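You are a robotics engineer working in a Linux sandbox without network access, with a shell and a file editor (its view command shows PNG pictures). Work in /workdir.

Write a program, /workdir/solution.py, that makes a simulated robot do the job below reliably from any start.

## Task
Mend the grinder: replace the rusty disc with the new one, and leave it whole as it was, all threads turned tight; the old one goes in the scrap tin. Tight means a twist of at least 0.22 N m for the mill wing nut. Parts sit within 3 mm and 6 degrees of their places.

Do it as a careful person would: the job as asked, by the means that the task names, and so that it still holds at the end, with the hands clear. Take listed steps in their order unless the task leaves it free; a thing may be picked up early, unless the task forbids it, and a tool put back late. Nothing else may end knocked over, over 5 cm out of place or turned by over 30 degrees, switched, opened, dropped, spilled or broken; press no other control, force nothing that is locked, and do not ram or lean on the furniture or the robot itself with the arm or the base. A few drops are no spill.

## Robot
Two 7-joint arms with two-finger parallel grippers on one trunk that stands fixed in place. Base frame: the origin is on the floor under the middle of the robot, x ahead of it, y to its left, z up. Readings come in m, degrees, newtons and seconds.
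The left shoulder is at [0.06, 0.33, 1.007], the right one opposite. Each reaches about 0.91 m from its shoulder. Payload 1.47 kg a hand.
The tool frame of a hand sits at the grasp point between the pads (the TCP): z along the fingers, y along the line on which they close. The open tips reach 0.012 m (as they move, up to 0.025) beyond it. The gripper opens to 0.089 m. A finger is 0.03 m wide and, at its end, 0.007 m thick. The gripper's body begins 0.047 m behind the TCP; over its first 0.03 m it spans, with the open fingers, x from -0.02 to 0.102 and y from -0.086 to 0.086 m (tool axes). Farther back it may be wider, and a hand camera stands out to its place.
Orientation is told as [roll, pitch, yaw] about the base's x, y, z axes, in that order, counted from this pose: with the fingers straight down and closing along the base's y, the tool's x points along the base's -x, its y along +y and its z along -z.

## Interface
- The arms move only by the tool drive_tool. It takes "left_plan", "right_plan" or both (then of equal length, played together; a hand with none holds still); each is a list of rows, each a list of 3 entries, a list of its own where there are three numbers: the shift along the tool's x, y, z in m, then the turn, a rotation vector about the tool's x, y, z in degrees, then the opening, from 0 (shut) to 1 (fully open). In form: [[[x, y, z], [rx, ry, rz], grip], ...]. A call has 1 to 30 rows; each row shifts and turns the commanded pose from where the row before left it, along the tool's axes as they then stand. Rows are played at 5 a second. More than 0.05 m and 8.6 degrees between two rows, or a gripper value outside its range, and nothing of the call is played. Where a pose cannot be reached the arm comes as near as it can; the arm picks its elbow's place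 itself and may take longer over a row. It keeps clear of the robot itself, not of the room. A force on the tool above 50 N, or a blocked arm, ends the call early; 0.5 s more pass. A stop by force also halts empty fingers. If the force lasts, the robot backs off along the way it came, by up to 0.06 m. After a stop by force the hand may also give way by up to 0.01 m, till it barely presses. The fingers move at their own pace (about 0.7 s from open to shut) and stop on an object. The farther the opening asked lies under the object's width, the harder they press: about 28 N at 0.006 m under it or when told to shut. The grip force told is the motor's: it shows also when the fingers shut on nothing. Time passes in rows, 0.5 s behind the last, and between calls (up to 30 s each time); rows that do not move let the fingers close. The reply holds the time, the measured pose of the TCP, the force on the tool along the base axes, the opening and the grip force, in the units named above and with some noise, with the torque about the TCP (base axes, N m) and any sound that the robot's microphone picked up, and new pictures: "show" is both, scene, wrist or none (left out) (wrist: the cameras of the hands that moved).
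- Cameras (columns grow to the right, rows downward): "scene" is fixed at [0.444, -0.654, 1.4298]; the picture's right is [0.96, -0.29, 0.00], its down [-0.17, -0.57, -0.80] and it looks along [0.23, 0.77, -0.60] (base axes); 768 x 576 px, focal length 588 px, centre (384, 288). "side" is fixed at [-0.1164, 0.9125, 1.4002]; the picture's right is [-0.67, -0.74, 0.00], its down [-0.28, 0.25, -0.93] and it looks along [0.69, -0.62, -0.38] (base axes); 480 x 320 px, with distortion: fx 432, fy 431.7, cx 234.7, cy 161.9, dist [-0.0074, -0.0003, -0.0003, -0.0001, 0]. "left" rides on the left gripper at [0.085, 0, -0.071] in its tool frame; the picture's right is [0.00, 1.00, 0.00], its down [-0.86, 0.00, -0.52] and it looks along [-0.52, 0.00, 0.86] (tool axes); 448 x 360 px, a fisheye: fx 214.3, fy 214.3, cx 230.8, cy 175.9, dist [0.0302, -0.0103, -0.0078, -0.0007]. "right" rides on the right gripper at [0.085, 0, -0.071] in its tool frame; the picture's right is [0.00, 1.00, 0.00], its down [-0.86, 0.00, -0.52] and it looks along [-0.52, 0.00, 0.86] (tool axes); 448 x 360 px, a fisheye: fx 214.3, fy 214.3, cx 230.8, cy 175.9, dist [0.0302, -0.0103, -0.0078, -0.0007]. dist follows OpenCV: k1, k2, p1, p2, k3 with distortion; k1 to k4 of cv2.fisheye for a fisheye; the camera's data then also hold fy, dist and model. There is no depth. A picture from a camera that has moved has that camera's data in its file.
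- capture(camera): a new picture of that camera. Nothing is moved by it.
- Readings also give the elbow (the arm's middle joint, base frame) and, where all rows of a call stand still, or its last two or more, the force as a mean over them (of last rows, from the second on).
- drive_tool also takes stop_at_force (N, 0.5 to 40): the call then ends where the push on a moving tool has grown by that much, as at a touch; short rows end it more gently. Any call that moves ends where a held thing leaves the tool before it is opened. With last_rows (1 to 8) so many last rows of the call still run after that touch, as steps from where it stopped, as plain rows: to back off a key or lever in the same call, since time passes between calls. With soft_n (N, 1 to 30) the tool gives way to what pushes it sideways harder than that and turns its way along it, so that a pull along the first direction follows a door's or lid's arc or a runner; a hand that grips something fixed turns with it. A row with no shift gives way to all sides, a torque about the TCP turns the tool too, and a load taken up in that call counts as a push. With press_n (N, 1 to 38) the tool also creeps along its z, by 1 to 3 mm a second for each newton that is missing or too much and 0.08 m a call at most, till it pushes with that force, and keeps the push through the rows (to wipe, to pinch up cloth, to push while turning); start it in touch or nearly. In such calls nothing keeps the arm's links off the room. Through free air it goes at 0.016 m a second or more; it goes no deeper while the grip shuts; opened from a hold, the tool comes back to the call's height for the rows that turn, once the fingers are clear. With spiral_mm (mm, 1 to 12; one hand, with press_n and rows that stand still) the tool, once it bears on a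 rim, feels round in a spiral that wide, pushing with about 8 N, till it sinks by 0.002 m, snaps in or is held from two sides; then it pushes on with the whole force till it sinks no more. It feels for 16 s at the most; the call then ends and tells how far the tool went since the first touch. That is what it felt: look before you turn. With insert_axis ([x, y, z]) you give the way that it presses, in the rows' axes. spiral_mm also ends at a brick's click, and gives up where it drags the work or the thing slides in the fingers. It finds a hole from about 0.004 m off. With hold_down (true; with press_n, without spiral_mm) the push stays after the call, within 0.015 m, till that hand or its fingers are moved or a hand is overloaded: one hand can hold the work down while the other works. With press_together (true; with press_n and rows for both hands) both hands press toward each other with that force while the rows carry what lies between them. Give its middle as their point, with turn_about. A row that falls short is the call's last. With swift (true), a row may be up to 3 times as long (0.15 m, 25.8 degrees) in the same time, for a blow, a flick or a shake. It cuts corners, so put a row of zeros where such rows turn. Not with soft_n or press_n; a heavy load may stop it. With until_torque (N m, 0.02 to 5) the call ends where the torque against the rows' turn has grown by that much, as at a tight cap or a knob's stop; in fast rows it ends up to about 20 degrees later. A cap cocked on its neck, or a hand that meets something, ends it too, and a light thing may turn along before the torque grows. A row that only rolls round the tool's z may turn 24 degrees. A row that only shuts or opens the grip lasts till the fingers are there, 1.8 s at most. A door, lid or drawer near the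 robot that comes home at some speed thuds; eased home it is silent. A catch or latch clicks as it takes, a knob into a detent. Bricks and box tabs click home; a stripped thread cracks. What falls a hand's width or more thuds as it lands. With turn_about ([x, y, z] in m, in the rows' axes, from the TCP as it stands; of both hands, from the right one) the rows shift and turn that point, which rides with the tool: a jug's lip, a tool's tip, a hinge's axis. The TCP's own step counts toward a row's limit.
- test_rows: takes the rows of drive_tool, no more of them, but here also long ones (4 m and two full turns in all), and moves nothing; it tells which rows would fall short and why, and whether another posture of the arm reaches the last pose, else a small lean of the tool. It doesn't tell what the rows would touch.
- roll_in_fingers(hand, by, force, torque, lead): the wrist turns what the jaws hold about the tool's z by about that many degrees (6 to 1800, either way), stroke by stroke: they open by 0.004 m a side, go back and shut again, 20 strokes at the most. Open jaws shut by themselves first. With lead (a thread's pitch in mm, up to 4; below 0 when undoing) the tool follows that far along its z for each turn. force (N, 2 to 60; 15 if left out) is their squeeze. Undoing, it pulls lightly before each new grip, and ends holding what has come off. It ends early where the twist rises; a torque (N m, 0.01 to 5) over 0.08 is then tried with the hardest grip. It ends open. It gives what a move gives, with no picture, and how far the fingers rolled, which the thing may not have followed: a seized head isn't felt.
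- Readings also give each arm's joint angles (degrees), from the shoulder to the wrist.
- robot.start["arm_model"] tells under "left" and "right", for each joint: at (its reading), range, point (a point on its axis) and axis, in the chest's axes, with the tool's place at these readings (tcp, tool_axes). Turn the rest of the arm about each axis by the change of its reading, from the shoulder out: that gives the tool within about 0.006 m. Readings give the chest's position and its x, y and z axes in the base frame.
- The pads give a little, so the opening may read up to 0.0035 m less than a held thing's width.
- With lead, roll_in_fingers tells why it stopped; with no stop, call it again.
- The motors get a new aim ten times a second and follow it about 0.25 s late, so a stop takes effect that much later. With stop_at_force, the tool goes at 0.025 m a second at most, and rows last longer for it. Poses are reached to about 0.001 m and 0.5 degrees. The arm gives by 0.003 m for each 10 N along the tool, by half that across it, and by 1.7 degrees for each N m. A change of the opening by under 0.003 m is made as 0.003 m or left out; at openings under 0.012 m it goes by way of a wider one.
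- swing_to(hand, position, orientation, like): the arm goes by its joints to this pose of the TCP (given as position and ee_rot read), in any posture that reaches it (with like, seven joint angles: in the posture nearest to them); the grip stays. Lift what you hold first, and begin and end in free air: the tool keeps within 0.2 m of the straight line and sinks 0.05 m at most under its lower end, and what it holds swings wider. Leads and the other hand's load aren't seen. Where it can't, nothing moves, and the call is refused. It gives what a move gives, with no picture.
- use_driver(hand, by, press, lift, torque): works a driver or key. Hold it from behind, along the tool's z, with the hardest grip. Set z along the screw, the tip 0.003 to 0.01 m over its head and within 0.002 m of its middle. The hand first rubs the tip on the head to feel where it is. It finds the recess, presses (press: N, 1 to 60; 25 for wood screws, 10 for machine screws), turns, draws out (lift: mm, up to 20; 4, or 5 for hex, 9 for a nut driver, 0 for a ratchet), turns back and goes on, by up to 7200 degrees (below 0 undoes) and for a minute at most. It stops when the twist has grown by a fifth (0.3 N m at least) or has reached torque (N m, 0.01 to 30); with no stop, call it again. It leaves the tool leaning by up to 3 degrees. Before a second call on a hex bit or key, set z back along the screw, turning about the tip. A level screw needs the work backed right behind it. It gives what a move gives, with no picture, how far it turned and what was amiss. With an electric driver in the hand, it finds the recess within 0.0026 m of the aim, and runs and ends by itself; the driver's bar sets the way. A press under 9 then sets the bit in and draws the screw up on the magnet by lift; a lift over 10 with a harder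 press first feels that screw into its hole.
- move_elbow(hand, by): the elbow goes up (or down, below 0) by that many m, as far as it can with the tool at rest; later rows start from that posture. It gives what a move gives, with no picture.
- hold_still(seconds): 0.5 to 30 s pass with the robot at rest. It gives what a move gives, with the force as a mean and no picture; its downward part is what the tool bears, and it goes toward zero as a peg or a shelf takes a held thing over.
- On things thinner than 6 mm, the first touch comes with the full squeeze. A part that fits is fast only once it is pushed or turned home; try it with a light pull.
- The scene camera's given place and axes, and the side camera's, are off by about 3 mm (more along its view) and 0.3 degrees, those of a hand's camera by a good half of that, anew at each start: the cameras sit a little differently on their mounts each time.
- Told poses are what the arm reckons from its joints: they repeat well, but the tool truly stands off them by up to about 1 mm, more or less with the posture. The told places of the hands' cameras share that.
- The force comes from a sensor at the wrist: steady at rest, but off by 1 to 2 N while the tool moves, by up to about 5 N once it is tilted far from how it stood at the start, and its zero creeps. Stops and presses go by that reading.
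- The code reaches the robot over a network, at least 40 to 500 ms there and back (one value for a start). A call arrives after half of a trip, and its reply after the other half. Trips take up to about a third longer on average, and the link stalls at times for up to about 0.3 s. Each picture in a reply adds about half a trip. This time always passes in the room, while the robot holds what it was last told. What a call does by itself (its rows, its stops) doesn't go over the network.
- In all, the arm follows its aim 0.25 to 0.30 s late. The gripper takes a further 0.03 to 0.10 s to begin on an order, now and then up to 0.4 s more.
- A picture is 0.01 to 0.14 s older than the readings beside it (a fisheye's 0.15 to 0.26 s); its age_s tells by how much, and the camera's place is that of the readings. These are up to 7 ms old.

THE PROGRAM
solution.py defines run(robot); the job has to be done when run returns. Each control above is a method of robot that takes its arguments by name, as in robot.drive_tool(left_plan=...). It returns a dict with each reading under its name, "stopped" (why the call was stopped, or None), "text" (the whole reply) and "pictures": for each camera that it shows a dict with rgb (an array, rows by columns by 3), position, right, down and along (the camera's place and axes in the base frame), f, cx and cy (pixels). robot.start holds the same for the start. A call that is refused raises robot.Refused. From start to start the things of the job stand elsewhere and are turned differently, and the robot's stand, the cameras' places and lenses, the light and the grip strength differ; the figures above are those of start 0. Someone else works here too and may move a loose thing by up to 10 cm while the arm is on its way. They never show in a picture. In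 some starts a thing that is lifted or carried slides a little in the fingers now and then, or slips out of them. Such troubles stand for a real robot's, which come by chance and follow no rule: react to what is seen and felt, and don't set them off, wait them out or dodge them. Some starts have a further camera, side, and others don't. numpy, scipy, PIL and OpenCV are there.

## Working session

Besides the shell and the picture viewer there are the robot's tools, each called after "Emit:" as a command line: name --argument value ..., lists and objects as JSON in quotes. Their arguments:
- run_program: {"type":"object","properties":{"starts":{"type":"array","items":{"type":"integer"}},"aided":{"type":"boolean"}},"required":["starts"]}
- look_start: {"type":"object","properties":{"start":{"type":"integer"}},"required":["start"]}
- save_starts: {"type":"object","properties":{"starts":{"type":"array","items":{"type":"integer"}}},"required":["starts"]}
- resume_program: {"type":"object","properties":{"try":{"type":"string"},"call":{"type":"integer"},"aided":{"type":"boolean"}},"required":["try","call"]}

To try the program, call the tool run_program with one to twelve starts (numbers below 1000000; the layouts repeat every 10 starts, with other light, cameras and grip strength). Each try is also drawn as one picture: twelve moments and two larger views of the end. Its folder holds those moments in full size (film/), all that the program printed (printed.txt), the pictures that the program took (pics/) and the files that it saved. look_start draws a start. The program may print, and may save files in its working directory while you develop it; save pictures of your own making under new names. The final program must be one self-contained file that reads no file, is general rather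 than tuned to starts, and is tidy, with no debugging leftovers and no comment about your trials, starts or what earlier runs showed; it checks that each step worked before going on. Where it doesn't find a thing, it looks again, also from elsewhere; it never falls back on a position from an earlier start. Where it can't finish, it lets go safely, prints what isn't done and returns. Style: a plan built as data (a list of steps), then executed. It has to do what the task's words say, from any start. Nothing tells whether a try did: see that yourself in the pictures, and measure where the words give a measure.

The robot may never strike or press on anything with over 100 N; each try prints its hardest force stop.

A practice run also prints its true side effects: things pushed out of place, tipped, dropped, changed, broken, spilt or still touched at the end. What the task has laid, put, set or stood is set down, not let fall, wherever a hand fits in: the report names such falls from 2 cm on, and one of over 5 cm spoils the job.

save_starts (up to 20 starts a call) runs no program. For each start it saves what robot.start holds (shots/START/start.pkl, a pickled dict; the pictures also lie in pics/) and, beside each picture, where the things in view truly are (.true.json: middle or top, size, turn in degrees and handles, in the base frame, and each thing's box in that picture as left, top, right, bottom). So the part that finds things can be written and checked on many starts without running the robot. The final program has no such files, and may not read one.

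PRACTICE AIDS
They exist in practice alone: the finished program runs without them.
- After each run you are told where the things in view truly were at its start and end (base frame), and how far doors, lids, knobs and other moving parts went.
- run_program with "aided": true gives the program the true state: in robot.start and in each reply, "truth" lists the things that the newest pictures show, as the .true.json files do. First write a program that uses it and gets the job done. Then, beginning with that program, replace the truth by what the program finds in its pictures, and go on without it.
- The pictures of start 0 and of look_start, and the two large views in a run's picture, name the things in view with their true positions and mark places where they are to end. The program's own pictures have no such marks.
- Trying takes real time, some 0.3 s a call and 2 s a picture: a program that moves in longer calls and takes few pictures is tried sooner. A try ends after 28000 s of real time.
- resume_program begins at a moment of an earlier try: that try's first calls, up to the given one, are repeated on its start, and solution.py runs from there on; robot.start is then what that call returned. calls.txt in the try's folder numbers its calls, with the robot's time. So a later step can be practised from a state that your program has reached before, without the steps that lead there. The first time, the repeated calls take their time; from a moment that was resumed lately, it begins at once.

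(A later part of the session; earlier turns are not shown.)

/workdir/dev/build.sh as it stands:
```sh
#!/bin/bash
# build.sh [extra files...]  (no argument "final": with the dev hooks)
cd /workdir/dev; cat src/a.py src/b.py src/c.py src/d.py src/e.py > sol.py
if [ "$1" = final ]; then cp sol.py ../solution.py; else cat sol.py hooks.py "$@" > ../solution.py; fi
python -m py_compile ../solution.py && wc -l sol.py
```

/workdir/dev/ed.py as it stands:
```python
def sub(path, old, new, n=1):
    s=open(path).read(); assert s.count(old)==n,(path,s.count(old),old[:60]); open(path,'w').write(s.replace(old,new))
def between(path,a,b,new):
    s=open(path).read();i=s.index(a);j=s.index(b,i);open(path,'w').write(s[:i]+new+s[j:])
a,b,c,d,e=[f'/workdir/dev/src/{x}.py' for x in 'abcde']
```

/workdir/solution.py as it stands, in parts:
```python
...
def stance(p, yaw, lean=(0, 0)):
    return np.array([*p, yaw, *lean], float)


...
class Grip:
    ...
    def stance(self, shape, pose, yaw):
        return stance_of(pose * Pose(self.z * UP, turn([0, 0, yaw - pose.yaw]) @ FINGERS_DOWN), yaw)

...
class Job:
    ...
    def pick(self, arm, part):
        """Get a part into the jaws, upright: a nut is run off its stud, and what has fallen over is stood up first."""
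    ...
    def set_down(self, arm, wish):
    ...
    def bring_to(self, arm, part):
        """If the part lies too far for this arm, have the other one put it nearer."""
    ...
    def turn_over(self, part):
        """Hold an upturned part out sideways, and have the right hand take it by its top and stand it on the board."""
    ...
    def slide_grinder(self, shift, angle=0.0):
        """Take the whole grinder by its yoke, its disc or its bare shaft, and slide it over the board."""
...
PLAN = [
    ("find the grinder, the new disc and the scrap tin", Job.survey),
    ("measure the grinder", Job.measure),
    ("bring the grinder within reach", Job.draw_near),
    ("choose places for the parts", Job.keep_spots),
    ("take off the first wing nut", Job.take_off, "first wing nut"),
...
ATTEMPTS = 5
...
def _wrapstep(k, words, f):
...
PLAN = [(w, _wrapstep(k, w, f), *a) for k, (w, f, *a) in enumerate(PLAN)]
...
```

```bash
cd /workdir; grep -l "turn_over" runs/*/log.txt; for f in $(grep -l "turn_over" runs/*/log.txt); do echo $f; head -3 $(dirname $f)/calls.txt | cut -c1-200; tail -3 $(dirname $f)/solution.py | cut -c1-200; done; cat dev/res.py dev/x_res.py; awk 'length>120' dev/src/*.py
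```

```text
runs/037_start137/log.txt
runs/045_start130/log.txt
runs/046_start137/log.txt
runs/037_start137/log.txt
1 2.6 s drive_tool
2 6.9 s drive_tool
3 7.0 s capture
    _RESUME = min(_STATES, key=lambda s: sum(norm(s['arms'][h]['aim'][:3] - robot.start[h + '_position']) for h in ('left', 'right')))
    PLAN = PLAN[_RESUME['step']:][:_RESUME['n']]
    _run3(robot)
runs/045_start130/log.txt
1 3.0 s drive_tool
2 6.8 s drive_tool
3 6.9 s capture
    _RESUME = min(_STATES, key=lambda s: sum(norm(s['arms'][h]['aim'][:3] - robot.start[h + '_position']) for h in ('left', 'right')))
    PLAN = PLAN[_RESUME['step']:][:_RESUME['n']]
    _run3(robot)
runs/046_start137/log.txt
1 2.6 s drive_tool
2 6.9 s drive_tool
3 7.0 s capture
    _RESUME = min(_STATES, key=lambda s: sum(norm(s['arms'][h]['aim'][:3] - robot.start[h + '_position']) for h in ('left', 'right')))
    PLAN = PLAN[_RESUME['step']:][:_RESUME['n']]
    _run3(robot)
# res.py RUN:CALL[:NSTEPS] ... [-e "stmts on s"]
import sys,pickle
args=sys.argv[1:];stm=[]
if '-e' in args: i=args.index('-e');stm=args[i+1:];args=args[:i]
S=[]
for a in args:
    run,call,*n=a.split(':');s=pickle.load(open(f'/workdir/runs/{run}/state_{call}.pkl','rb'));s['n']=int(n[0]) if n else 99
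    for kv in stm: exec(kv)
    S.append(s);print(run,s['step'],s['ok'])
open('/workdir/dev/x_res.py','w').write(f"""
_STATES = _pk.loads({pickle.dumps(S)!r})
_run3 = run
def run(robot):
    global _RESUME, PLAN
    _RESUME = min(_STATES, key=lambda s: sum(norm(s['arms'][h]['aim'][:3] - robot.start[h + '_position']) for h in ('left', 'right')))
    PLAN = PLAN[_RESUME['step']:][:_RESUME['n']]
    _run3(robot)
""")

_STATES = _pk.loads(b'\x80\x04\x95A\x11\x00\x00\x00\x00\x00\x00]\x94}\x94(\x8c\x03job\x94}\x94(\x8c\x07grinder\x94\x8c\x04Pose\x94\x8c\x16numpy._core.multiarray\x94\x8c\x0c_reconstruct\x94\x93\x94\x8c\x05numpy\x94\x8c\x07ndarray\x94\x93\x94K\x00\x85\x94C\x01b\x94\x87\x94R\x94(K\x01K\x03\x85\x94h\t\x8c\x05dtype\x94\x93\x94\x8c\x02f8\x94\x89\x88\x87\x94R\x94(K\x03\x8c\x01<\x94NNNJ\xff\xff\xff\xffJ\xff\xff\xff\xffK\x00t\x94b\x89C\x18E\xc6\xba0\xe8~\xe4?N\xbc\xdf\xb3\xbf\x07\xd4?O\xaf\x94e\x88c\xe7?\x94t\x94bh\x08h\x0bK\x00\x85\x94h\r\x87\x94R\x94(K\x01K\x03K\x03\x86\x94h\x12\x8c\x02f8\x94\x89\x88\x87\x94R\x94(K\x03h\x16NNNJ\xff\xff\xff\xffJ\xff\xff\xff\xffK\x00t\x94b\x89CH\xd1\xc3\x04\xd8\xdcO\xea?\xbbR\xa3)L6\xe2?\x00\x00\x00\x00\x00\x00\x00\x00\xb9R\xa3)L6\xe2\xbf\xd3\xc3\x04\xd8\xdcO\xea?\x00\x00\x00\x00\x00\x00\x00\x00\x00\x00\x00\x00\x00\x00\x00\x00\x00\x00\x00\x00\x00\x00\x00\x00\xfc\xff\xff\xff\xff\xff\xef?\x94t\x94b\x87\x94\x8c\x04home\x94h\x05h\x08h\x0bK\x00\x85\x94h\r\x87\x94R\x94(K\x01K\x03\x85\x94h\x15\x89C\x18\x90AB\xb9u\xa4\xe6?\xe4\x1a9\x88\xf7\x12\xd1?O\xaf\x94e\x88c\xe7?\x94t\x94bh\x08h\x0bK\x00\x85\x94h\r\x87\x94R\x94(K\x01K\x03K\x03\x86\x94h\x15\x89CH\x80\x04\xfb\xc5\x9e\xe2\xe3?\xf1?\xa4NJ\x12\xe9?\x00\x00\x00\x00\x00\x00\x00\x00\xf1?\xa4NJ\x12\xe9\xbf\x81\x04\xfb\xc5\x9e\xe2\xe3?\x00\x00\x00\x00\x00\x00\x00\x00\x00\x00\x00\x00\x00\x00\x00\x00\x00\x00\x00\x00\x00\x00\x00\x00\xfe\xff\xff\xff\xff\xff\xef?\x94t\x94b\x87\x94\x8c\x03tin\x94h\x05h\x08h\x0bK\x00\x85\x94h\r\x87\x94R\x94(K\x01K\x03\x85\x94h\x15\x89C\x18t\x00:\x82C\x00\xe7?\x86\x0c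,B\x85\xa4\xc9\xbfC1\xea\xa6oc\xe7?\x94t\x94bh\x08h\x0bK\x00\x85\x94h\r\x87\x94R\x94(K\x01K\x03K\x03\x86\x94h\x15\x89CH\xd9\x15\x95\x15Y\xf9\xef\xbf\xa4<5\xd5\x06\xa1\xa4\xbf\x00\x00\x00\x00\x00\x00\x00\x00\xa4<5\xd5\x06\xa1\xa4?\xd9\x15\x95\x15Y\xf9\xef\xbf\x00\x00\x00\x00\x00\x00\x00\x00\x00\x00\x00\x00\x00\x00\x00\x00\x00\x00\x00\x00\x00\x00\x00\x00\x00\x00\x00\x00\x00\x00\xf0?\x94t\x94b\x87\x94\x8c\x05board\x94h\x08h\x0bK\x00\x85\x94h\r\x87\x94R\x94(K\x01K\x15K\x01K\x02\x87\x94h\x12\x8c\x02f4\x94\x89\x88\x87\x94R\x94(K\x03h\x16NNNJ\xff\xff\xff\xffJ\xff\xff\xff\xffK\x00t\x94b\x89C\xa8\xac b?\xfef\x0e?\xf7\xe4a?\xa8\x82\x11?\xc3;a?\xad\x9c\x13?\xec!`?\t\xa6\x14?\x84\x82]?F\xa7\x15?&\xa93?\xae\xc2\x17?\x8bj\x1f?\xa1T\x18?\xf3\xd6\x18?\xa2:\x18?yS\x17?\xc1\x97\x16?\x9bV\x16?\xba\xc9\x13?\x84\xfd\x14?;\x8c\x08?l\xc9\x12?\xa7\xbb\xab>\x8d2\x12?\x1a\xd4\x8e>\xe7\xf2\x0e?w\xb0\x96\xbd\xdf\xc2\r?8\xb5\x8c\xbe\xb7@\x0e?w\xdf\x8e\xbe\xea\x9a\x13?~\x8e\x90\xbe\r\x08\x19?\x83\x9d\x90\xber|W?\xc7cO\xbe\x1d\xbdX?\xef\xd7\x07\xbe\x88\xb1\\?\xa0\xd9\x17>\x94t\x94b\x8c\x08scrapped\x94\x89u\x8c\x05parts\x94}\x94(\x8c\x0efirst wing nut\x94}\x94(\x8c\x07mounted\x94\x89\x8c\x04pose\x94h\x05h\x08h\x0bK\x00\x85\x94h\r\x87\x94R\x94(K\x01K\x03\x85\x94h\x15\x89C\x18~\xa6\xa7@\xc3\xa4\xe6?\x1dP\xe0\x18\x18\x00\xdc?O\xaf\x94e\x88c\xe7?\x94t\x94bh\x08h\x0bK\x00\x85\x94h\r\x87\x94R\x94(K\x01K\x03K\x03\x86\x94h\x15\x89CH\xab2\xedo\x08\x83\xef\xbf\xbb}\xe1\xa6\xb5E\xc6?\x00\x00\x00\x00\x00\x00\x00\x00\xbb}\xe1\xa6\xb5E\xc6\xbf\xab2\xedo\x08\x83\xef\xbf\x00\x00\x00\x00\x00\x00\x00\x00\x00\x00\x00\x00\x00\x00\x00\x00\x00\x00\x00\x00\x00\x00\x00\x00\xff\xff\xff\xff\xff\xff\xef?\x94t\x94b\x87\x94\x8c\x04seat\x94h\x05h\x08h\x0bK\x00\x85\x94h\r\x87\x94R\x94(K\x01K\x03\x85\x94h\x15\x89C\x18L7\x89A`\xe5\xb0\xbf\x00\x00\x00\x00\x00\x00\x00\x00T\xe3\xa5\x9b\xc4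 \xc0?\x94t\x94bh\x08h\x0bK\x00\x85\x94h\r\x87\x94R\x94(K\x01K\x03K\x03\x86\x94h\x15\x89CH\xd8\xe7\xe4\x15\xf8\xff\xef?8\xc12-\x91\x81f\xbf\x00\x00\x00\x00\x00\x00\x00\x008\xc12-\x91\x81f?\xd8\xe7\xe4\x15\xf8\xff\xef?\x00\x00\x00\x00\x00\x00\x00\x00\x00\x00\x00\x00\x00\x00\x00\x00\x00\x00\x00\x00\x00\x00\x00\x00\x00\x00\x00\x00\x00\x00\xf0?\x94t\x94b\x87\x94\x8c\x04rise\x94h\x06\x8c\x06scalar\x94\x93\x94h\x12\x8c\x02f8\x94\x89\x88\x87\x94R\x94(K\x03h\x16NNNJ\xff\xff\xff\xffJ\xff\xff\xff\xffK\x00t\x94bC\x08\x80\xb7@\x82\xe2\xc7\x88?\x94\x86\x94R\x94\x8c\x04lost\x94\x89\x8c\x04spot\x94Nu\x8c\x0fsecond wing nut\x94}\x94(hQ\x89hRh\x05h\x08h\x0bK\x00\x85\x94h\r\x87\x94R\x94(K\x01K\x03\x85\x94h\x15\x89C\x18\xb1<\xca\xf5\x0fO\xe7?\xefo\xd4S\x98\xed\xdf?O\xaf\x94e\x88c\xe7?\x94t\x94bh\x08h\x0bK\x00\x85\x94h\r\x87\x94R\x94(K\x01K\x03K\x03\x86\x94h\x15\x89CH\xff\x1a}\x0fz\xfb\xe6?\xd8yj\x0cPD\xe6\xbf\x00\x00\x00\x00\x00\x00\x00\x00\xd9yj\x0cPD\xe6?\xff\x1a}\x0fz\xfb\xe6?\x00\x00\x00\x00\x00\x00\x00\x00\x00\x00\x00\x00\x00\x00\x00\x00\x00\x00\x00\x00\x00\x00\x00\x00\x00\x00\x00\x00\x00\x00\xf0?\x94t\x94b\x87\x94h`h\x05h\x08h\x0bK\x00\x85\x94h\r\x87\x94R\x94(K\x01K\x03\x85\x94h\x15\x89C\x18L7\x89A`\xe5\xb0?\x00\x00\x00\x00\x00\x00\x00\x00T\xe3\xa5\x9b\xc4 \xc0?\x94t\x94bh\x08h\x0bK\x00\x85\x94h\r\x87\x94R\x94(K\x01K\x03K\x03\x86\x94h\x15\x89CH\x8a\xc05\xf5\xef\xff\xef?\xdbs)5b\x05p?\x00\x00\x00\x00\x00\x00\x00\x00\xdbs)5b\x05p\xbf\x8a\xc05\xf5\xef\xff\xef?\x00\x00\x00\x00\x00\x00\x00\x80\x00\x00\x00\x00\x00\x00\x00\x80\x00\x00\x00\x00\x00\x00\x00\x00\x00\x00\x00\x00\x00\x00\xf0?\x94t\x94b\x87\x94hnhphsC\x08\x00\xf0\x16HP\xfc\x88?\x94\x86\x94R\x94hx\x89hyNu\x8c\x04yoke\x94}\x94(hQ\x89hRh\x05h\x08h\x0bK\x00\x85\x94h\r\x87\x94R\x94(K\x01K\x03\x85\x94h\x12\x8c\x02f8\x94\x89\x88\x87\x94R\x94(K\x03h\x16NNNJ\xff\xff\xff\xffJ\xff\xff\xff\xffK\x00t\x94b\x89C\x18SF\xa8PJ\xe8\xe3?\xb2\x9b\rd_3\xe0?O\xaf\x94e\x88c\xe7?\x94t\x94bh\x08h\x0bK\x00\x85\x94h\r\x87\x94R\x94(K\x01K\x03K\x03\x86\x94h\xa1\x89CH\xf0\xd8\xc2\xb4j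;\xcc\xbf\x9d\xe8\x00\xc0@6\xef?\x00\x00\x00\x00\x00\x00\x00\x00\x9e\xe8\x00\xc0@6\xef\xbf\xf0\xd8\xc2\xb4j;\xcc\xbf\x00\x00\x00\x00\x00\x00\x00\x00\x00\x00\x00\x00\x00\x00\x00\x00\x00\x00\x00\x00\x00\x00\x00\x00\x00\x00\x00\x00\x00\x00\xf0?\x94t\x94b\x87\x94h`h\x05h\x08h\x0bK\x00\x85\x94h\r\x87\x94R\x94(K\x01K\x03\x85\x94h\x15\x89C\x18\x00\x00\x00\x00\x00\x00\x00\x00\x00\x00\x00\x00\x00\x00\x00\x00i\x91\xed|?5\xbe?\x94t\x94bh\x08h\x0bK\x00\x85\x94h\r\x87\x94R\x94(K\x01K\x03K\x03\x86\x94h\x15\x89CH\x00\x00\x00\x00\x00\x00\xf0?\x00\x00\x00\x00\x00\x00\x00\x00\x00\x00\x00\x00\x00\x00\x00\x00\x00\x00\x00\x00\x00\x00\x00\x00\x00\x00\x00\x00\x00\x00\xf0?\x00\x00\x00\x00\x00\x00\x00\x00\x00\x00\x00\x00\x00\x00\x00\x00\x00\x00\x00\x00\x00\x00\x00\x00\x00\x00\x00\x00\x00\x00\xf0?\x94t\x94b\x87\x94hnG\x00\x00\x00\x00\x00\x00\x00\x00hx\x89hyNu\x8c\nthrust cup\x94}\x94(hQ\x89hRh\x05h\x08h\x0bK\x00\x85\x94h\r\x87\x94R\x94(K\x01K\x03\x85\x94h\x12\x8c\x02f8\x94\x89\x88\x87\x94R\x94(K\x03h\x16NNNJ\xff\xff\xff\xffJ\xff\xff\xff\xffK\x00t\x94b\x89C\x18\x1c\xc3rgV_\xe6?\xf887\x1c\xd0\xa3\xe1?O\xaf\x94e\x88c\xe7?\x94t\x94bh\x08h\x0bK\x00\x85\x94h\r\x87\x94R\x94(K\x01K\x03K\x03\x86\x94h\xc1\x89CHH\xeb\x02\xed\xb8\xfe\xef?w\xfb\x0e\xf0\xa0\x15\x92?\x00\x00\x00\x00\x00\x00\x00\x00x\xfb\x0e\xf0\xa0\x15\x92\xbfH\xeb\x02\xed\xb8\xfe\xef?\x00\x00\x00\x00\x00\x00\x00\x00\x00\x00\x00\x00\x00\x00\x00\x00\x00\x00\x00\x00\x00\x00\x00\x00\x01\x00\x00\x00\x00\x00\xf0?\x94t\x94b\x87\x94h`h\x05h\x08h\x0bK\x00\x85\x94h\r\x87\x94R\x94(K\x01K\x03\x85\x94h\x15\x89C\x18\x00\x00\x00\x00\x00\x00\x00\x00\x00\x00\x00\x00\x00\x00\x00\x00\x9a\x99\x99\x99\x99\x99\xb9?\x94t\x94bh\x08h\x0bK\x00\x85\x94h\r\x87\x94R\x94(K\x01K\x03K\x03\x86\x94h\x15\x89CH\x00\x00\x00\x00\x00\x00\xf0?\x00\x00\x00\x00\x00\x00\x00\x00\x00\x00\x00\x00\x00\x00\x00\x00\x00\x00\x00\x00\x00\x00\x00\x00\x00\x00\x00\x00\x00\x00\xf0?\x00\x00\x00\x00\x00\x00\x00\x00\x00\x00\x00\x00\x00\x00\x00\x00\x00\x00\x00\x00\x00\x00\x00\x00\x00\x00\x00\x00\x00\x00\xf0?\x94t\x94b\x87\x94hnG\x00\x00\x00\x00\x00\x00\x00\x00hx\x89hyNu\x8c\nrusty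 disc\x94}\x94(hQ\x89hRh\x05h\x08h\x0bK\x00\x85\x94h\r\x87\x94R\x94(K\x01K\x03\x85\x94h \x89C\x18:\x97\x07\xcaN\x85\xe3?;\x01+\xf8[x\xb6\xbfO\xaf\x94e\x88c\xe7?\x94t\x94bh\x08h\x0bK\x00\x85\x94h\r\x87\x94R\x94(K\x01K\x03K\x03\x86\x94h \x89CH&,\xd5T\x9f\xc1\xd8?\x87f\x91\xaaM\x82\xed?\x00\x00\x00\x00\x00\x00\x00\x00\x86f\x91\xaaM\x82\xed\xbf&,\xd5T\x9f\xc1\xd8?\x00\x00\x00\x00\x00\x00\x00\x00\x00\x00\x00\x00\x00\x00\x00\x00\x00\x00\x00\x00\x00\x00\x00\x00\xff\xff\xff\xff\xff\xff\xef?\x94t\x94b\x87\x94h`h\x05h\x08h\x0bK\x00\x85\x94h\r\x87\x94R\x94(K\x01K\x03\x85\x94h\x15\x89C\x18\x00\x00\x00\x00\x00\x00\x00\x00\x00\x00\x00\x00\x00\x00\x00\x00\xd3Mb\x10X9\xb4?\x94t\x94bh\x08h\x0bK\x00\x85\x94h\r\x87\x94R\x94(K\x01K\x03K\x03\x86\x94h \x89CH\x00\x00\x00\x00\x00\x00\xf0?\x00\x00\x00\x00\x00\x00\x00\x00\x00\x00\x00\x00\x00\x00\x00\x00\x00\x00\x00\x00\x00\x00\x00\x00\x00\x00\x00\x00\x00\x00\xf0?\x00\x00\x00\x00\x00\x00\x00\x00\x00\x00\x00\x00\x00\x00\x00\x00\x00\x00\x00\x00\x00\x00\x00\x00\x00\x00\x00\x00\x00\x00\xf0?\x94t\x94b\x87\x94hnG\x00\x00\x00\x00\x00\x00\x00\x00hx\x89hyNu\x8c\x08new disc\x94}\x94(hQ\x89hRh\x05h\x08h\x0bK\x00\x85\x94h\r\x87\x94R\x94(K\x01K\x03\x85\x94h\x15\x89C\x18}_\x8cL\x94#\xe4?\x11\xf5AT\xa2\xc9\xae?C1\xea\xa6oc\xe7?\x94t\x94bh\x08h\x0bK\x00\x85\x94h\r\x87\x94R\x94(K\x01K\x03K\x03\x86\x94h\x15\x89CH9\xca5E\xfe\xd6\xc8?\xf1\x8ca\xfcCd\xef\xbf\x00\x00\x00\x00\x00\x00\x00\x00\xf1\x8ca\xfcCd\xef?9\xca5E\xfe\xd6\xc8?\x00\x00\x00\x00\x00\x00\x00\x00\x00\x00\x00\x00\x00\x00\x00\x00\x00\x00\x00\x00\x00\x00\x00\x00\x00\x00\x00\x00\x00\x00\xf0?\x94t\x94b\x87\x94h`h\x05h\x08h\x0bK\x00\x85\x94h\r\x87\x94R\x94(K\x01K\x03\x85\x94h\x15\x89C\x18\x00\x00\x00\x00\x00\x00\x00\x00\x00\x00\x00\x00\x00\x00\x00\x00\xd3Mb\x10X9\xb4?\x94t\x94bh\x08h\x0bK\x00\x85\x94h\r\x87\x94R\x94(K\x01K\x03K\x03\x86\x94h\x15\x89CH\x00\x00\x00\x00\x00\x00\xf0?\x00\x00\x00\x00\x00\x00\x00\x00\x00\x00\x00\x00\x00\x00\x00\x00\x00\x00\x00\x00\x00\x00\x00\x00\x00\x00\x00\x00\x00\x00\xf0?\x00\x00\x00\x00\x00\x00\x00\x00\x00\x00\x00\x00\x00\x00\x00\x00\x00\x00\x00\x00\x00\x00\x00\x00\x00\x00\x00\x00\x00\x00\xf0?\x94t\x94b\x87\x94hnG\x00\x00\x00\x00\x00\x00\x00\x00hx\x89hyNuu\x8c\x04arms\x94}\x94(\x8c\x04left\x94}\x94(\x8c\x05mount\x94h\x08h\x0bK\x00\x85\x94h\r\x87\x94R\x94(K\x01K\x06\x85\x94h\x15\x89C0"<\xacxD\x91\xb0?\xb1\x80\xda\xab\xd1\xed\x03@`<i\xcc\xe5\xdf\xdc?\xf4<9\xee>h\xa1\xb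f\xd58G\x01\x11\x0c\xb8\xbf\x03  -\xc9\xaa\xa3\xbf\x94t\x94b\x8c\x03aim\x94h\x08h\x0bK\x00\x85\x94h\r\x87\x94R\x94(K\x01K\x06\x85\x94h \x89C0\xf2\x07\x03\xcf\xbd\x87\xe3?\xb6-\xcal\x90I\xb6\xbffk}\x91\xd0\x96\xe9?\xd2n\xa2\xbe\x9b\xd9a@\xc4\xb0\xe7\xf0\xbf\xb4\xd0?\x04\xd0\xffS\x14\xd9\xc6?\x94t\x94b\x8c\x07opening\x94G?\xa7\x8dO\xdf;dZ\x8c\x04load\x94N\x8c\x04held\x94h\x05h\x08h\x0bK\x00\x85\x94h\r\x87\x94R\x94(K\x01K\x03\x85\x94h \x89C\x18\x004)~\xe9+I?\x00\x90g\xc6\'\x10"\xbf\xd0g\xf0\xd4\xe6\xc0\xa2?\x94t\x94bh\x08h\x0bK\x00\x85\x94h\r\x87\x94R\x94(K\x01K\x03K\x03\x86\x94h \x89CH\x80\xb5\xc3\xfb\xeb\xb5\xeb?\xed\xe3\x0b\x17_\xfd\xdf?}\xaeA\xc8\xe3%k?\x8bi\xd9\x89n\x00\xe0?[&}\xe5\x0f\xb7\xeb\xbf\xe1\xe4\xc0[\x1fa`\xbf}\xed\x99\x1ea\x17`?\xd7\xe0\x19\xcf\xa8\x8cl?\xfa\xd2dX\xcd\xff\xef\xbf\x94t\x94b\x87\x94\x8c\x0etool_in_camera\x94h\x05h\x08h\x0bK\x00\x85\x94h\r\x87\x94R\x94(K\x01K\x03\x85\x94h\x15\x89C\x18\x00\xe83\x0bz\x90:?\xd0\xca\xabJ\x8d\x96\xa2?x\xc1,\xbc\xe4\xe2\xba?\x94t\x94bh\x08h\x0bK\x00\x85\x94h\r\x87\x94R\x94(K\x01K\x03K\x03\x86\x94h\x15\x89CH\xc7\xba\xb8\x8d\x06\xf0V\xbf\x00\x00\x00\x00\x00\x00\xf0?-C\x1c\xeb\xe26*\xbfmV}\xae\xb6b\xeb\xbf\xc7\xba\xb8\x8d\x06\xf0V\xbf\xcb\x10\xc7\xba\xb8\x8d\xe0\xbf\xcb\x10\xc7\xba\xb8\x8d\xe0\xbfa2U0*\xa9C\xbfmV}\xae\xb6b\xeb?\x94t\x94b\x87\x94u\x8c\x05right\x94}\x94(j\x15\x01\x00\x00h\x08h\x0bK\x00\x85\x94h\r\x87\x94R\x94(K\x01K\x06\x85\x94h\x15\x89C0\x00\x00\x00\x00\x00\x00\x00\x00\x00\x00\x00\x00\x00\x00\x00\x00\x00\x00\x00\x00\x00\x00\x00\x00\x00\x00\x00\x00\x00\x00\x00\x00\x00\x00\x00\x00\x00\x00\x00\x00\x00\x00\x00\x00\x00\x00\x00\x00\x94t\x94bj\x1c\x01\x00\x00h\x08h\x0bK\x00\x85\x94h\r\x87\x94R\x94(K\x01K\x06\x85\x94h\xa1\x89C0\x93\xc6h\x1dUM\xd8?\x00\xe3\x194\xf4O\xd8\xbf\xf6(\\\x8f\xc2\xf5\xf0?]M\xcb\xf7\xfb?g\xc0\xf5|\xfc\xbd\\\xb0\x89\xbf\xa8:\xe4\t=\x8d\xbe\xbf\x94t\x94bj#\x01\x00\x00G?\xa4Fs\x81\xd7\xdb\xf4j$\x01\x00\x00Nj%\x01\x00\x00h\x05h\x08h\x0bK\x00\x85\x94h\r\x87\x94R\x94(K\x01K\x03\x85\x94h\xa1\x89C\x18\x00\x9c\x00\xfa\n\xebH?`\xfe\xe7\x126\xc0W?\xa0Y\x17\xb8\xd0\x18\xa2?\x94t\x94bh\x08h\x0bK\x00\x85\x94h\r\x87\x94R\x94(K\x01K\x03K\x03\x86\x94h\xa1\x89CH\x1cF\x15\xc2O\xdf\xee\xbf\xb2\xdfe2\xb9\xd1\xd0\xbf\xf5\x99\xd8\xf3\x95\xd9\x8e?\xb3\x00\xad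,\xb3\xd5\xd0\xbf\xa8\x8e\xc6\xc7\xdd\xde\xee?GQ\x04##1B?\x8b\xa9w\x8f\xae\xe0\x8d\xbf)As\x94\x0f\xc5j\xbf\x90\x89\x19\xf8\x81\xff\xef\xbf\x94t\x94b\x87\x94j3\x01\x00\x00h\x05h\x08h\x0bK\x00\x85\x94h\r\x87\x94R\x94(K\x01K\x03\x85\x94h\x15\x89C\x18\x00#F\xb6\x90\xd39\xbf\xa0az-\xae\x12\xa2?\xc8>\xb0_\x87\x9c\xba?\x94t\x94bh\x08h\x0bK\x00\x85\x94h\r\x87\x94R\x94(K\x01K\x03K\x03\x86\x94h\x15\x89CHL\xd4]\xb0\xf23Z\xbf\x00\x00\x00\x00\x00\x00\xf0?\x06\xc6a\x1b\xbae:\xbf]paw<`\xeb\xbf_\x07\xce\x19Q\xda[\xbfWL7\x8a\xc4\x91\xe0\xbfVL7\x8a\xc4\x91\xe0\xbf\xfc\xa9\xf1\xd2Mb@\xbf\\paw<`\xeb?\x94t\x94b\x87\x94uu\x8c\x04step\x94K\t\x8c\x02ok\x94\x88\x8c\x01n\x94K\x01ua.')
_run3 = run
def run(robot):
    global _RESUME, PLAN
    _RESUME = min(_STATES, key=lambda s: sum(norm(s['arms'][h]['aim'][:3] - robot.start[h + '_position']) for h in ('left', 'right')))
    PLAN = PLAN[_RESUME['step']:][:_RESUME['n']]
    _run3(robot)
        return stance(np.multiply(place, (1, arm.side, 1)), 180 * arm.side + np.clip(arm.aim[3] - 180 * arm.side, -150, 150))
```

```bash
cd /workdir/dev; python - <<'EOF'
from ed import *
sub(e,'''        return stance(np.multiply(place, (1, arm.side, 1)), 180 * arm.side + np.clip(arm.aim[3] - 180 * arm.side, -150, 150))
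''','''        middle = 180 * arm.side
        return stance(np.multiply(place, (1, arm.side, 1)), np.clip(arm.aim[3], middle - 150, middle + 150))
''')
EOF
cd ..; for r in 045_start130 046_start137; do echo == $r; wc -l runs/$r/calls.txt; grep -n "_run(_Robot" runs/$r/solution.py; n=$(grep -n "_run(_Robot" runs/$r/solution.py | cut -d: -f1); tail -n +$((n+3)) runs/$r/solution.py | cut -c1-140; grep -v "^    fit\|LOOK" runs/$r/log.txt | sed -E 's/ e\[[^]]*\]\[[^]]*\]//; s/ T-?[0-9.]+//' | cut -c1-130 | (head -5; echo ...; tail -3); tail -2 runs/$r/calls.txt; done
```

```text
== 045_start130
322 runs/045_start130/calls.txt
1815:    try: _run(_Robot(robot))

_STATES = _pk.loads(b'\x80\x04\x95~\x10\x00\x00\x00\x00\x00\x00]\x94}\x94(\x8c\x03job\x94}\x94(\x8c\x07grinder\x94\x8c\x04Pose\x94\x8c\x16nu
_run3 = run
def run(robot):
    global _RESUME, PLAN
    _RESUME = min(_STATES, key=lambda s: sum(norm(s['arms'][h]['aim'][:3] - robot.start[h + '_position']) for h in ('left', 'right')))
    PLAN = PLAN[_RESUME['step']:][:_RESUME['n']]
    _run3(robot)
--- recover
1 540s l play<go<let_go n2 [656.0 -8.9 958.2] y150 F[0.0 0.1 0.5] w88.8 j38 
=== take off the yoke (t=540, call 1)
2 544s l play<go<travel n17 [379.2 379.8 1059.2] y150 F[0.1 0.0 0.5] w88.8 j36 
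3 548s r play<go<travel n18 [688.9 -48.7 812.3] y-99 F[0.1 -0.8 0.3] w41.6 j168 
...
321 644.1 s drive_tool
322 644.1 s capture
== 046_start137
256 runs/046_start137/calls.txt
1815:    try: _run(_Robot(robot))

def _flip(job):
    disc = job.parts['rusty disc']; arm = job.left
    job.slide_grinder(np.array([-0.01, 0.04]))
    job.pick(arm, disc); job.turn_over(disc); job.bring_to(arm, disc); job.pick(arm, disc); job.set_down(arm, job.right.shoulder)
PLAN[9] = ('flip', _wrapstep(9, 'flip', _flip)); ATTEMPTS = 1

_STATES = _pk.loads(b'\x80\x04\x95*\x10\x00\x00\x00\x00\x00\x00]\x94}\x94(\x8c\x03job\x94}\x94(\x8c\x07grinder\x94\x8c\x04Pose\x94\x8c\x16nu
_run3 = run
def run(robot):
    global _RESUME, PLAN
    _RESUME = min(_STATES, key=lambda s: sum(norm(s['arms'][h]['aim'][:3] - robot.start[h + '_position']) for h in ('left', 'right')))
    PLAN = PLAN[_RESUME['step']:][:_RESUME['n']]
    _run3(robot)
=== flip (t=0, call 0)
1 372s l play<go<travel n14 [719.8 308.4 925.1] y178 F[-0.1 0.1 0.1] w88.8 j2 
3 379s l play<go<travel n7 [720.1 308.6 906.4] y158 F[-0.1 0.1 0.3] w30.0 j-1 
4 383s l play<feel<reach_for_shaft n17 [720.1 308.6 841.5] y158 F[0.2 -0.1 0.3] w30.0 j-1 
5 384s l play<jaws<slide_grinder n1 [720.6 309.4 841.4] y158 F[1.8 1.7 0.0] w12.0 j-1 
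...
255 469.3 s drive_tool
256 469.4 s capture
```

```bash
cd /workdir; for r in 045_start130 046_start137; do echo == $r; grep -E "^[0-9]+ " runs/$r/log.txt | tail -1 | cut -c1-60; n=$(grep -n "^_STATES" runs/$r/solution.py | cut -d: -f1); tail -n +$n runs/$r/solution.py > dev/x_res_$r.py; grep -v "^    fit\|LOOK" runs/$r/log.txt | sed -E 's/ e\[[^]]*\]\[[^]]*\]//; s/ T-?[0-9.]+//; s/play<//' | cut -c1-110 | tail -n +4 | head -34; done
cd dev; cat > x_both.py <<'EOF'

_flipped = []
def _flip(job):
    disc = job.parts['rusty disc']; arm = job.left
    job.slide_grinder(np.array([-0.01, 0.04]))
    job.pick(arm, disc); job.turn_over(disc); job.bring_to(arm, disc); job.pick(arm, disc); job.set_down(arm, job.right.shoulder)
PLAN[9] = ('flip', _wrapstep(9, 'flip', _flip)); ATTEMPTS = 2
EOF
./build.sh x_both.py x_res_046_start137.py
```

```text
== 045_start130
48 LOOK 7 set_down<take_off<run
2 544s l go<travel n17 [379.2 379.8 1059.2] y150 F[0.1 0.0 0.5] w88.8 j36 
3 548s r go<travel n18 [688.9 -48.7 812.3] y-99 F[0.1 -0.8 0.3] w41.6 j168 
5 551s r go<travel n6 [693.8 -36.2 812.9] y-95 F[-0.1 -0.8 0.2] w41.6 j175 
7 552s r go<reach_for n2 [693.8 -35.8 812.2] y-95 F[0.3 -0.5 0.2] w41.6 j176  right hand out of reach, approac
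8 553s r feel<reach_for n8 [693.6 -35.9 803.9] y-96 F[0.1 -0.9 0.3] w41.6 j175  right hand out of reach, appro
!!! Setback the right arm fell short of its aim
--- recover
9 554s r go<let_go n2 [694.9 -39.2 824.6] y-96 F[0.7 -0.7 -0.1] w41.6 j175  right hand out of reach, approache
10 558s r go<travel n18 [378.4 -379.0 1061.5] y-96 F[-0.1 -1.1 0.1] w41.6 j92 
=== take off the yoke (t=560, call 11)
12 567s l go<travel n27 [693.6 -32.9 817.5] y85 F[0.0 0.9 0.6] w41.6 j40 
14 568s l go<reach_for n2 [691.8 -36.8 810.1] y85 F[0.0 0.8 0.5] w41.6 j40 
15 570s l feel<reach_for n7 [691.5 -36.9 785.2] y85 F[0.0 1.0 0.6] w41.6 j40 
16 571s l jaws<take n1 [691.5 -36.8 785.2] y85 F[-0.1 0.8 0.5] w24.0 j40 
17 572s l feel<take n2 [691.3 -36.2 789.4] y85 F[0.0 0.8 -1.2] w24.0 j40 
18 577s l go<travel n21 [381.0 381.2 1059.6] y85 F[-0.1 0.0 -1.4] w24.0 j56 
19 581s l go<turn_over n18 [420.8 20.7 1060.1] y180 F[0.6 6.6 -2.8] w24.0 j100  lean[-0 -90] J[100 -47 -75 142
20 585s r go<turn_over n17 [403.2 -93.3 1059.4] y-174 F[0.4 -0.5 0.3] w38.4 j56  lean[13 89] J[56 -29 -50 153 
21 589s r feel<turn_over n16 [412.3 -33.2 1059.9] y-173 F[0.7 -0.8 0.3] w38.4 j64  lean[13 89] J[64 -22 -47 14
22 590s r jaws<turn_over n1 [412.2 -34.3 1059.3] y-174 F[0.4 -3.0 0.3] w21.6 j64  lean[13 89] J[64 -22 -47 149
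23 591s l jaws<turn_over n1 [420.5 20.4 1060.4] y180 F[1.0 6.5 -1.2] w88.8 j101  lean[-0 -90] J[101 -47 -76 14
24 592s l go<turn_over n3 [428.8 79.8 1060.2] y180 F[0.9 6.4 -1.2] w88.8 j90  lean[0 -90] J[90 -47 -76 144 65 
25 598s l go<travel n24 [379.4 379.7 1059.9] y180 F[0.1 0.0 0.4] w88.8 j44 
26 603s r go<travel n25 [380.0 -379.5 1060.0] y-173 F[0.0 -0.7 0.2] w21.6 j26 
27 608s r go<travel n20 [711.0 -42.1 791.1] y-186 F[-0.1 -1.0 0.2] w21.6 j30 
29 610s r go<set_down n2 [709.8 -42.2 788.9] y-186 F[0.2 -0.9 0.3] w21.6 j31 
30 612s r feel<set_down n8 [711.0 -41.3 763.6] y-186 F[-0.2 -1.0 0.5] w21.6 j31 stopped in row 8 (right hand):
31 613s r jaws<let_go n1 [710.6 -42.2 763.7] y-186 F[0.0 -0.9 0.3] w40.0 j31 
32 614s r go<let_go n2 [710.1 -41.7 796.5] y-186 F[0.0 -0.8 0.0] w40.0 j31 
34 619s r go<travel n19 [379.3 -379.7 1060.0] y-186 F[0.3 -0.9 0.2] w40.0 j27 
35 625s l go<travel n26 [714.5 -41.5 790.8] y159 F[-0.1 -0.7 -0.1] w41.6 j40 
37 626s l go<reach_for n2 [710.9 -42.3 783.1] y159 F[-0.2 -1.0 0.1] w41.6 j41 
38 628s l feel<reach_for n7 [711.5 -41.9 759.2] y159 F[-0.3 -0.8 0.2] w41.6 j40 
39 630s l jaws<take n1 [711.6 -42.0 758.7] y159 F[-0.3 -0.7 0.1] w24.0 j40 
== 046_start137
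47 LOOK 7 set_down<run<run
4 383s l feel<reach_for_shaft n17 [720.1 308.6 841.5] y158 F[0.2 -0.1 0.3] w30.0 j-1 
5 384s l jaws<slide_grinder n1 [720.6 309.4 841.4] y158 F[1.8 1.7 0.0] w12.0 j-1 
6 387s l feel<slide_grinder n11 [711.0 341.9 841.2] y157 F[1.4 -6.7 -0.1] w12.0 j-4 
7 388s l slide_grinder<run n1 [711.0 341.8 841.2] y157 F[-0.7 0.3 1.8] w12.0 j-4 
8 389s l jaws<let_go n1 [711.0 341.9 840.6] y157 F[-0.2 -0.2 0.1] w29.6 j-4 
9 390s l go<let_go n2 [711.6 342.1 873.8] y157 F[0.0 0.0 0.0] w29.6 j-4 
11 395s l go<travel n19 [628.3 97.0 784.3] y113 F[0.0 -0.2 0.1] w88.8 j11 
13 396s l go<reach_for n2 [642.9 66.2 777.2] y115 F[0.0 0.1 0.1] w88.8 j14 
14 398s l feel<reach_for n7 [643.1 66.2 752.9] y115 F[0.0 0.0 0.2] w88.8 j15 
15 401s l feel<reach_for n9 [628.0 98.1 753.3] y115 F[0.1 0.0 0.2] w88.8 j11 
16 402s l jaws<take n1 [628.1 98.0 753.4] y115 F[0.3 0.0 0.1] w88.0 j12 
17 403s l feel<take n2 [627.3 98.2 756.2] y115 F[0.0 0.0 -2.7] w88.0 j11 
18 408s l go<travel n19 [379.5 380.1 1058.6] y115 F[-0.2 0.0 -2.5] w88.0 j-8 
19 411s l go<turn_over n16 [421.0 21.0 1059.5] y180 F[-0.6 -0.8 -3.1] w88.0 j4  lean[0 -90] J[4 -7 7 142 99 83
20 416s r go<turn_over n21 [420.9 -77.8 1059.8] y-210 F[-0.9 -1.6 -1.8] w46.0 j7  lean[-0 90] J[7 -8 -6 143 90
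21 420s r feel<turn_over n15 [421.0 -17.9 1060.1] y-210 F[-1.1 -1.5 -1.9] w46.0 j12  lean[-0 90] J[12 -6 0 142
22 421s r jaws<turn_over n1 [420.9 -17.9 1060.2] y-209 F[-1.0 -1.7 -1.6] w28.0 j12  lean[-0 90] J[12 -6 0 142 
23 422s l jaws<turn_over n1 [420.7 20.7 1059.7] y180 F[-0.8 -1.3 -1.3] w88.8 j4  lean[0 -90] J[4 -7 7 142 99 8
24 423s l go<turn_over n3 [420.5 80.1 1060.0] y180 F[-0.8 -1.0 -0.3] w88.8 j-1  lean[0 -90] J[-1 -8 1 144 91 9
25 429s l go<travel n24 [380.4 380.1 1059.4] y180 F[-0.1 -0.2 0.2] w88.8 j-17 
26 435s r go<travel n26 [379.7 -380.4 1060.2] y-210 F[-0.3 -0.2 0.6] w28.0 j-4 
27 441s r go<travel n24 [630.1 90.5 792.3] y-144 F[-0.5 -0.1 0.6] w28.0 j34 
29 442s r go<set_down n2 [630.5 90.8 790.1] y-144 F[-0.5 -0.1 0.5] w28.0 j34 
30 444s r feel<set_down n8 [631.4 91.6 766.4] y-143 F[0.1 0.6 0.7] w28.0 j34 stopped in row 8 (right hand): th
31 446s r jaws<let_go n1 [630.5 90.9 766.0] y-143 F[-0.4 -0.1 0.5] w45.6 j34 
32 447s r go<let_go n2 [630.5 90.9 798.1] y-143 F[-0.1 -0.1 0.1] w45.6 j34 
34 452s r go<travel n20 [378.6 -380.4 1059.0] y-143 F[-0.3 -0.1 0.7] w45.6 j7 
35 457s l go<travel n22 [633.2 91.9 799.0] y157 F[-0.3 -0.3 0.3] w46.4 j7 
37 459s l go<reach_for n2 [629.8 89.6 791.8] y156 F[0.0 -0.1 0.2] w46.4 j7 
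38 461s l feel<reach_for n7 [629.8 89.2 766.3] y156 F[-0.4 -0.3 0.4] w46.4 j8 
39 462s l jaws<take n1 [630.0 89.4 766.8] y156 F[0.1 -0.3 0.3] w28.0 j8 
40 463s l feel<take n2 [629.7 89.2 771.3] y156 F[0.0 -0.3 -2.7] w28.0 j8 
41 464s l go<travel n2 [630.5 91.1 791.5] y157 F[0.0 -0.3 -2.5] w28.0 j6 
43 465s l go<set_down n2 [630.2 91.5 788.7] y157 F[0.5 -0.1 -2.8] w28.0 j6 
1796 sol.py
```

Emit:
resume_program --try "046_start137" --call 209 --aided true

```text
start 137: the program ran to its end; ended at 472 s after 51 calls; force stops 0; side effects: none; picture: runs/061_start137/film.png
truly, at the start (base frame, m): spare corn grinder middle [0.728, 0.316, 0.801], turned -113.0 degrees; fixed grinding ring middle [0.744, 0.31, 0.804], turned -113.0 degrees; new disc middle [0.612, -0.011, 0.74], turned 27.0 degrees; brass thrust cup middle [0.744, 0.31, 0.838], turned -113.0 degrees; red mill yoke middle [0.744, 0.31, 0.865], turned -113.0 degrees; mill wing nut middle [0.77, 0.37, 0.867], turned -113.0 degrees; mill wing nut middle [0.717, 0.249, 0.867], turned -113.0 degrees; rusty disc middle [0.744, 0.31, 0.819], turned -113.0 degrees; scrap tin top [0.767, -0.143, 0.734], turned -85.0 degrees
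truly, at the end (base frame, m): spare corn grinder middle [0.695, 0.35, 0.801], turned -112.0 degrees; fixed grinding ring middle [0.712, 0.343, 0.804], turned -112.0 degrees; new disc middle [0.612, -0.011, 0.74], turned 27.0 degrees; brass thrust cup middle [0.731, 0.461, 0.738], turned -4.0 degrees; red mill yoke middle [0.701, 0.519, 0.747], turned -163.0 degrees; mill wing nut middle [0.641, 0.57, 0.741], turned 83.0 degrees; mill wing nut middle [0.671, 0.441, 0.741], turned 101.0 degrees; rusty disc middle [0.632, 0.094, 0.74], turned 128.0 degrees; scrap tin top [0.767, -0.143, 0.734], turned -85.0 degrees; mill board middle [0.716, 0.199, 0.725], turned -85.0 degrees; scrap tin middle [0.767, -0.143, 0.741], turned -85.0 degrees; corn mill leaflet middle [1.086, 0.095, 0.853], turned -75.0 degrees
The grinder is mended and the rusty disc lies in the scrap tin.
```

```bash
cd /workdir; r=061_start137; grep -v "^    fit\|LOOK" runs/$r/log.txt | sed -E 's/ e\[[^]]*\]\[[^]]*\]//; s/ T-?[0-9.]+//; s/play<//' | cut -c1-150
```

```text
=== flip (t=0, call 0)
1 372s l go<cross n14 [719.4 308.2 924.7] y178 F[-0.1 0.0 -0.1] w88.8 j2 el323 
3 380s l go<cross n7 [720.1 307.9 906.1] y158 F[-0.2 0.1 0.0] w30.0 j-1 el329 
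4 383s l feel<reach_for_shaft n17 [720.4 308.2 841.9] y158 F[0.2 -0.1 0.2] w30.0 j-1 el329 
5 384s l jaws<slide_grinder n1 [720.9 309.1 841.5] y158 F[1.7 2.0 0.2] w12.0 j-1 el330 
6 387s l feel<slide_grinder n11 [710.5 343.3 841.5] y157 F[1.8 -5.4 0.1] w12.0 j-4 el344 
7 388s l slide_grinder<run n1 [710.5 343.3 841.5] y157 F[0.0 0.3 0.1] w12.0 j-4 el344 
8 389s l jaws<let_go n1 [710.5 343.3 841.6] y157 F[-0.1 0.0 0.0] w29.6 j-4 el344 
9 390s l go<let_go n2 [711.0 343.2 873.8] y157 F[0.1 0.1 0.2] w29.6 j-4 el343 
11 394s l go<cross n19 [629.2 96.9 784.2] y113 F[-0.2 -0.1 0.2] w88.8 j11 el273 
13 396s l go<reach_for n2 [641.0 65.4 777.8] y113 F[-0.4 -0.1 0.0] w88.8 j14 el257 
14 398s l feel<reach_for n7 [642.1 65.7 752.8] y113 F[-0.2 0.1 0.1] w88.8 j14 el255 
15 400s l feel<reach_for n9 [628.5 97.5 752.6] y113 F[0.0 -0.2 0.1] w88.8 j11 el271 
16 401s l jaws<take n1 [628.3 98.1 753.0] y112 F[-0.3 0.4 0.8] w88.0 j11 el272 
17 402s l feel<take n2 [627.8 97.6 756.2] y112 F[-0.1 -0.1 -2.6] w88.0 j11 el272 
18 405s l go<cross n12 [599.7 220.5 1029.7] y113 F[-0.2 0.0 -2.6] w88.0 j-1 el319 
19 407s SWING left [-10 -30 1 130 0 80 -77] [379.7 380.2 1060.0] None []
20 411s l go<turn_over n16 [421.0 19.7 1059.7] y180 F[-0.2 -0.6 -2.6] w88.0 j2 el321  lean[-0 -90] J[2 -6 9 142 99 83 -46]
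21 415s r go<turn_over n19 [420.6 -79.5 1060.5] y-150 F[-0.9 -1.6 -1.9] w45.6 j22 el-345  lean[0 90] J[22 -9 -20 144 90 87 -76]
22 419s r feel<turn_over n16 [420.2 -18.4 1060.5] y-150 F[-1.0 -1.5 -1.6] w45.6 j26 el-335  lean[0 90] J[26 -7 -14 142 98 80 -76]
23 420s r jaws<turn_over n1 [420.1 -18.2 1059.9] y-150 F[-0.2 -1.9 -1.9] w28.0 j26 el-334  lean[-0 90] J[26 -7 -14 142 98 80 -76]
24 421s l jaws<turn_over n1 [420.5 20.1 1060.4] y180 F[-0.7 -0.9 -0.5] w88.8 j2 el321  lean[0 -90] J[2 -7 9 142 99 83 -46]
25 422s l go<turn_over n3 [420.0 80.4 1059.9] y180 F[-0.6 -1.0 -0.2] w88.8 j-3 el327  lean[1 -90] J[-3 -8 3 144 91 90 -46]
26 428s l go<cross n24 [380.1 380.0 1061.3] y180 F[-0.3 -0.1 0.0] w88.8 j-19 el290 
27 434s r go<cross n26 [380.5 -378.4 1060.7] y-150 F[-0.3 -0.1 0.6] w28.0 j8 el-357 
28 437s SWING right [11 14 0 88 0 77 -18] [600.2 -221.0 1030.7] None []
29 441s r go<cross n14 [629.6 93.8 799.1] y-144 F[-0.6 -0.1 -2.1] w28.0 j34 el-165 
31 442s r go<set_down n2 [629.6 93.6 800.5] y-144 F[-0.6 -0.1 -2.1] w28.0 j34 el-165 
32 445s r feel<lower n19 [629.9 93.4 766.3] y-143 F[-0.3 0.1 -1.5] w28.0 j34 el-164 stopped in row 11 (right hand): the force on the tool changed by a
33 446s r jaws<let_go n1 [629.2 93.0 766.3] y-143 F[-0.4 -0.1 0.6] w45.6 j34 el-164 
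34 447s r go<let_go n2 [628.8 93.6 798.8] y-143 F[-0.1 -0.1 0.6] w45.6 j34 el-166 
36 450s r go<cross n14 [597.8 -221.2 1028.8] y-143 F[-0.2 0.0 0.7] w45.6 j9 el-308 
37 452s SWING right [-8 -30 -1 130 -1 81 -45] [379.3 -380.1 1059.9] None []
38 454s SWING left [20 15 -10 88 3 77 10] [599.7 220.1 1030.1] None []
39 459s l go<cross n15 [633.4 94.9 798.8] y157 F[-0.2 -0.4 0.3] w45.6 j24 el238 
41 460s l go<reach_for n2 [630.7 92.6 792.1] y156 F[0.1 0.0 0.0] w45.6 j24 el237 
42 462s l feel<reach_for n7 [631.0 92.1 767.0] y156 F[0.0 -0.3 0.0] w45.6 j24 el234 
43 463s l jaws<take n1 [631.1 92.1 767.2] y156 F[0.7 0.1 0.2] w28.0 j24 el234 
44 464s l feel<take n2 [630.1 92.6 770.9] y156 F[-0.3 0.1 -2.6] w28.0 j24 el235 
45 466s l go<cross n2 [632.6 92.4 799.9] y157 F[0.2 -0.1 -2.7] w28.0 j24 el238 
47 467s l go<set_down n2 [632.6 92.4 799.9] y157 F[0.1 -0.1 -2.7] w28.0 j24 el238 
48 469s l feel<lower n19 [631.9 93.3 767.1] y157 F[-0.4 -0.2 -1.5] w28.0 j24 el235 stopped in row 10 (left hand): the force on the tool changed by as 
49 470s l jaws<let_go n1 [632.1 93.3 767.2] y157 F[-0.3 -0.1 0.3] w45.6 j24 el235 
50 472s l go<let_go n2 [632.3 92.4 799.2] y157 F[-0.2 -0.2 0.1] w45.6 j24 el238 
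mount [-0.36  0.79  1.73 -0.14 -0.14 -0.01] real 209 sim 471.5
```

```bash
cd /workdir/dev; ./build.sh final; cp ../solution.py final_v11.py; cp -r src src_v11; awk 'length>120' ../solution.py; grep -n "WOUND\|unwind\|_log\|pickle\|open(\|truth" ../solution.py; python -m pyflakes ../solution.py 2>&1 | head; tail -22 ../solution.py
```

```text
1796 sol.py
python3.13: No module named pyflakes
    ("slide the grinder back to its place", Job.put_back),
    ("take the hands clear", Job.stand_clear),
]
ATTEMPTS = 5


def run(robot):
    job = Job(robot)
    for index, (words, step, *arguments) in enumerate(PLAN):
        for attempt in range(ATTEMPTS):
            try:
                if attempt:
                    job.recover()
                step(job, *arguments)
                break
            except (Setback, robot.Refused) as setback:
                print(f"{words}: {setback}")
        else:
            job.give_up()
            print("Not done: " + "; ".join(entry[0] for entry in PLAN[index:]))
            return
    print("The grinder is mended and the rusty disc lies in the scrap tin.")
```

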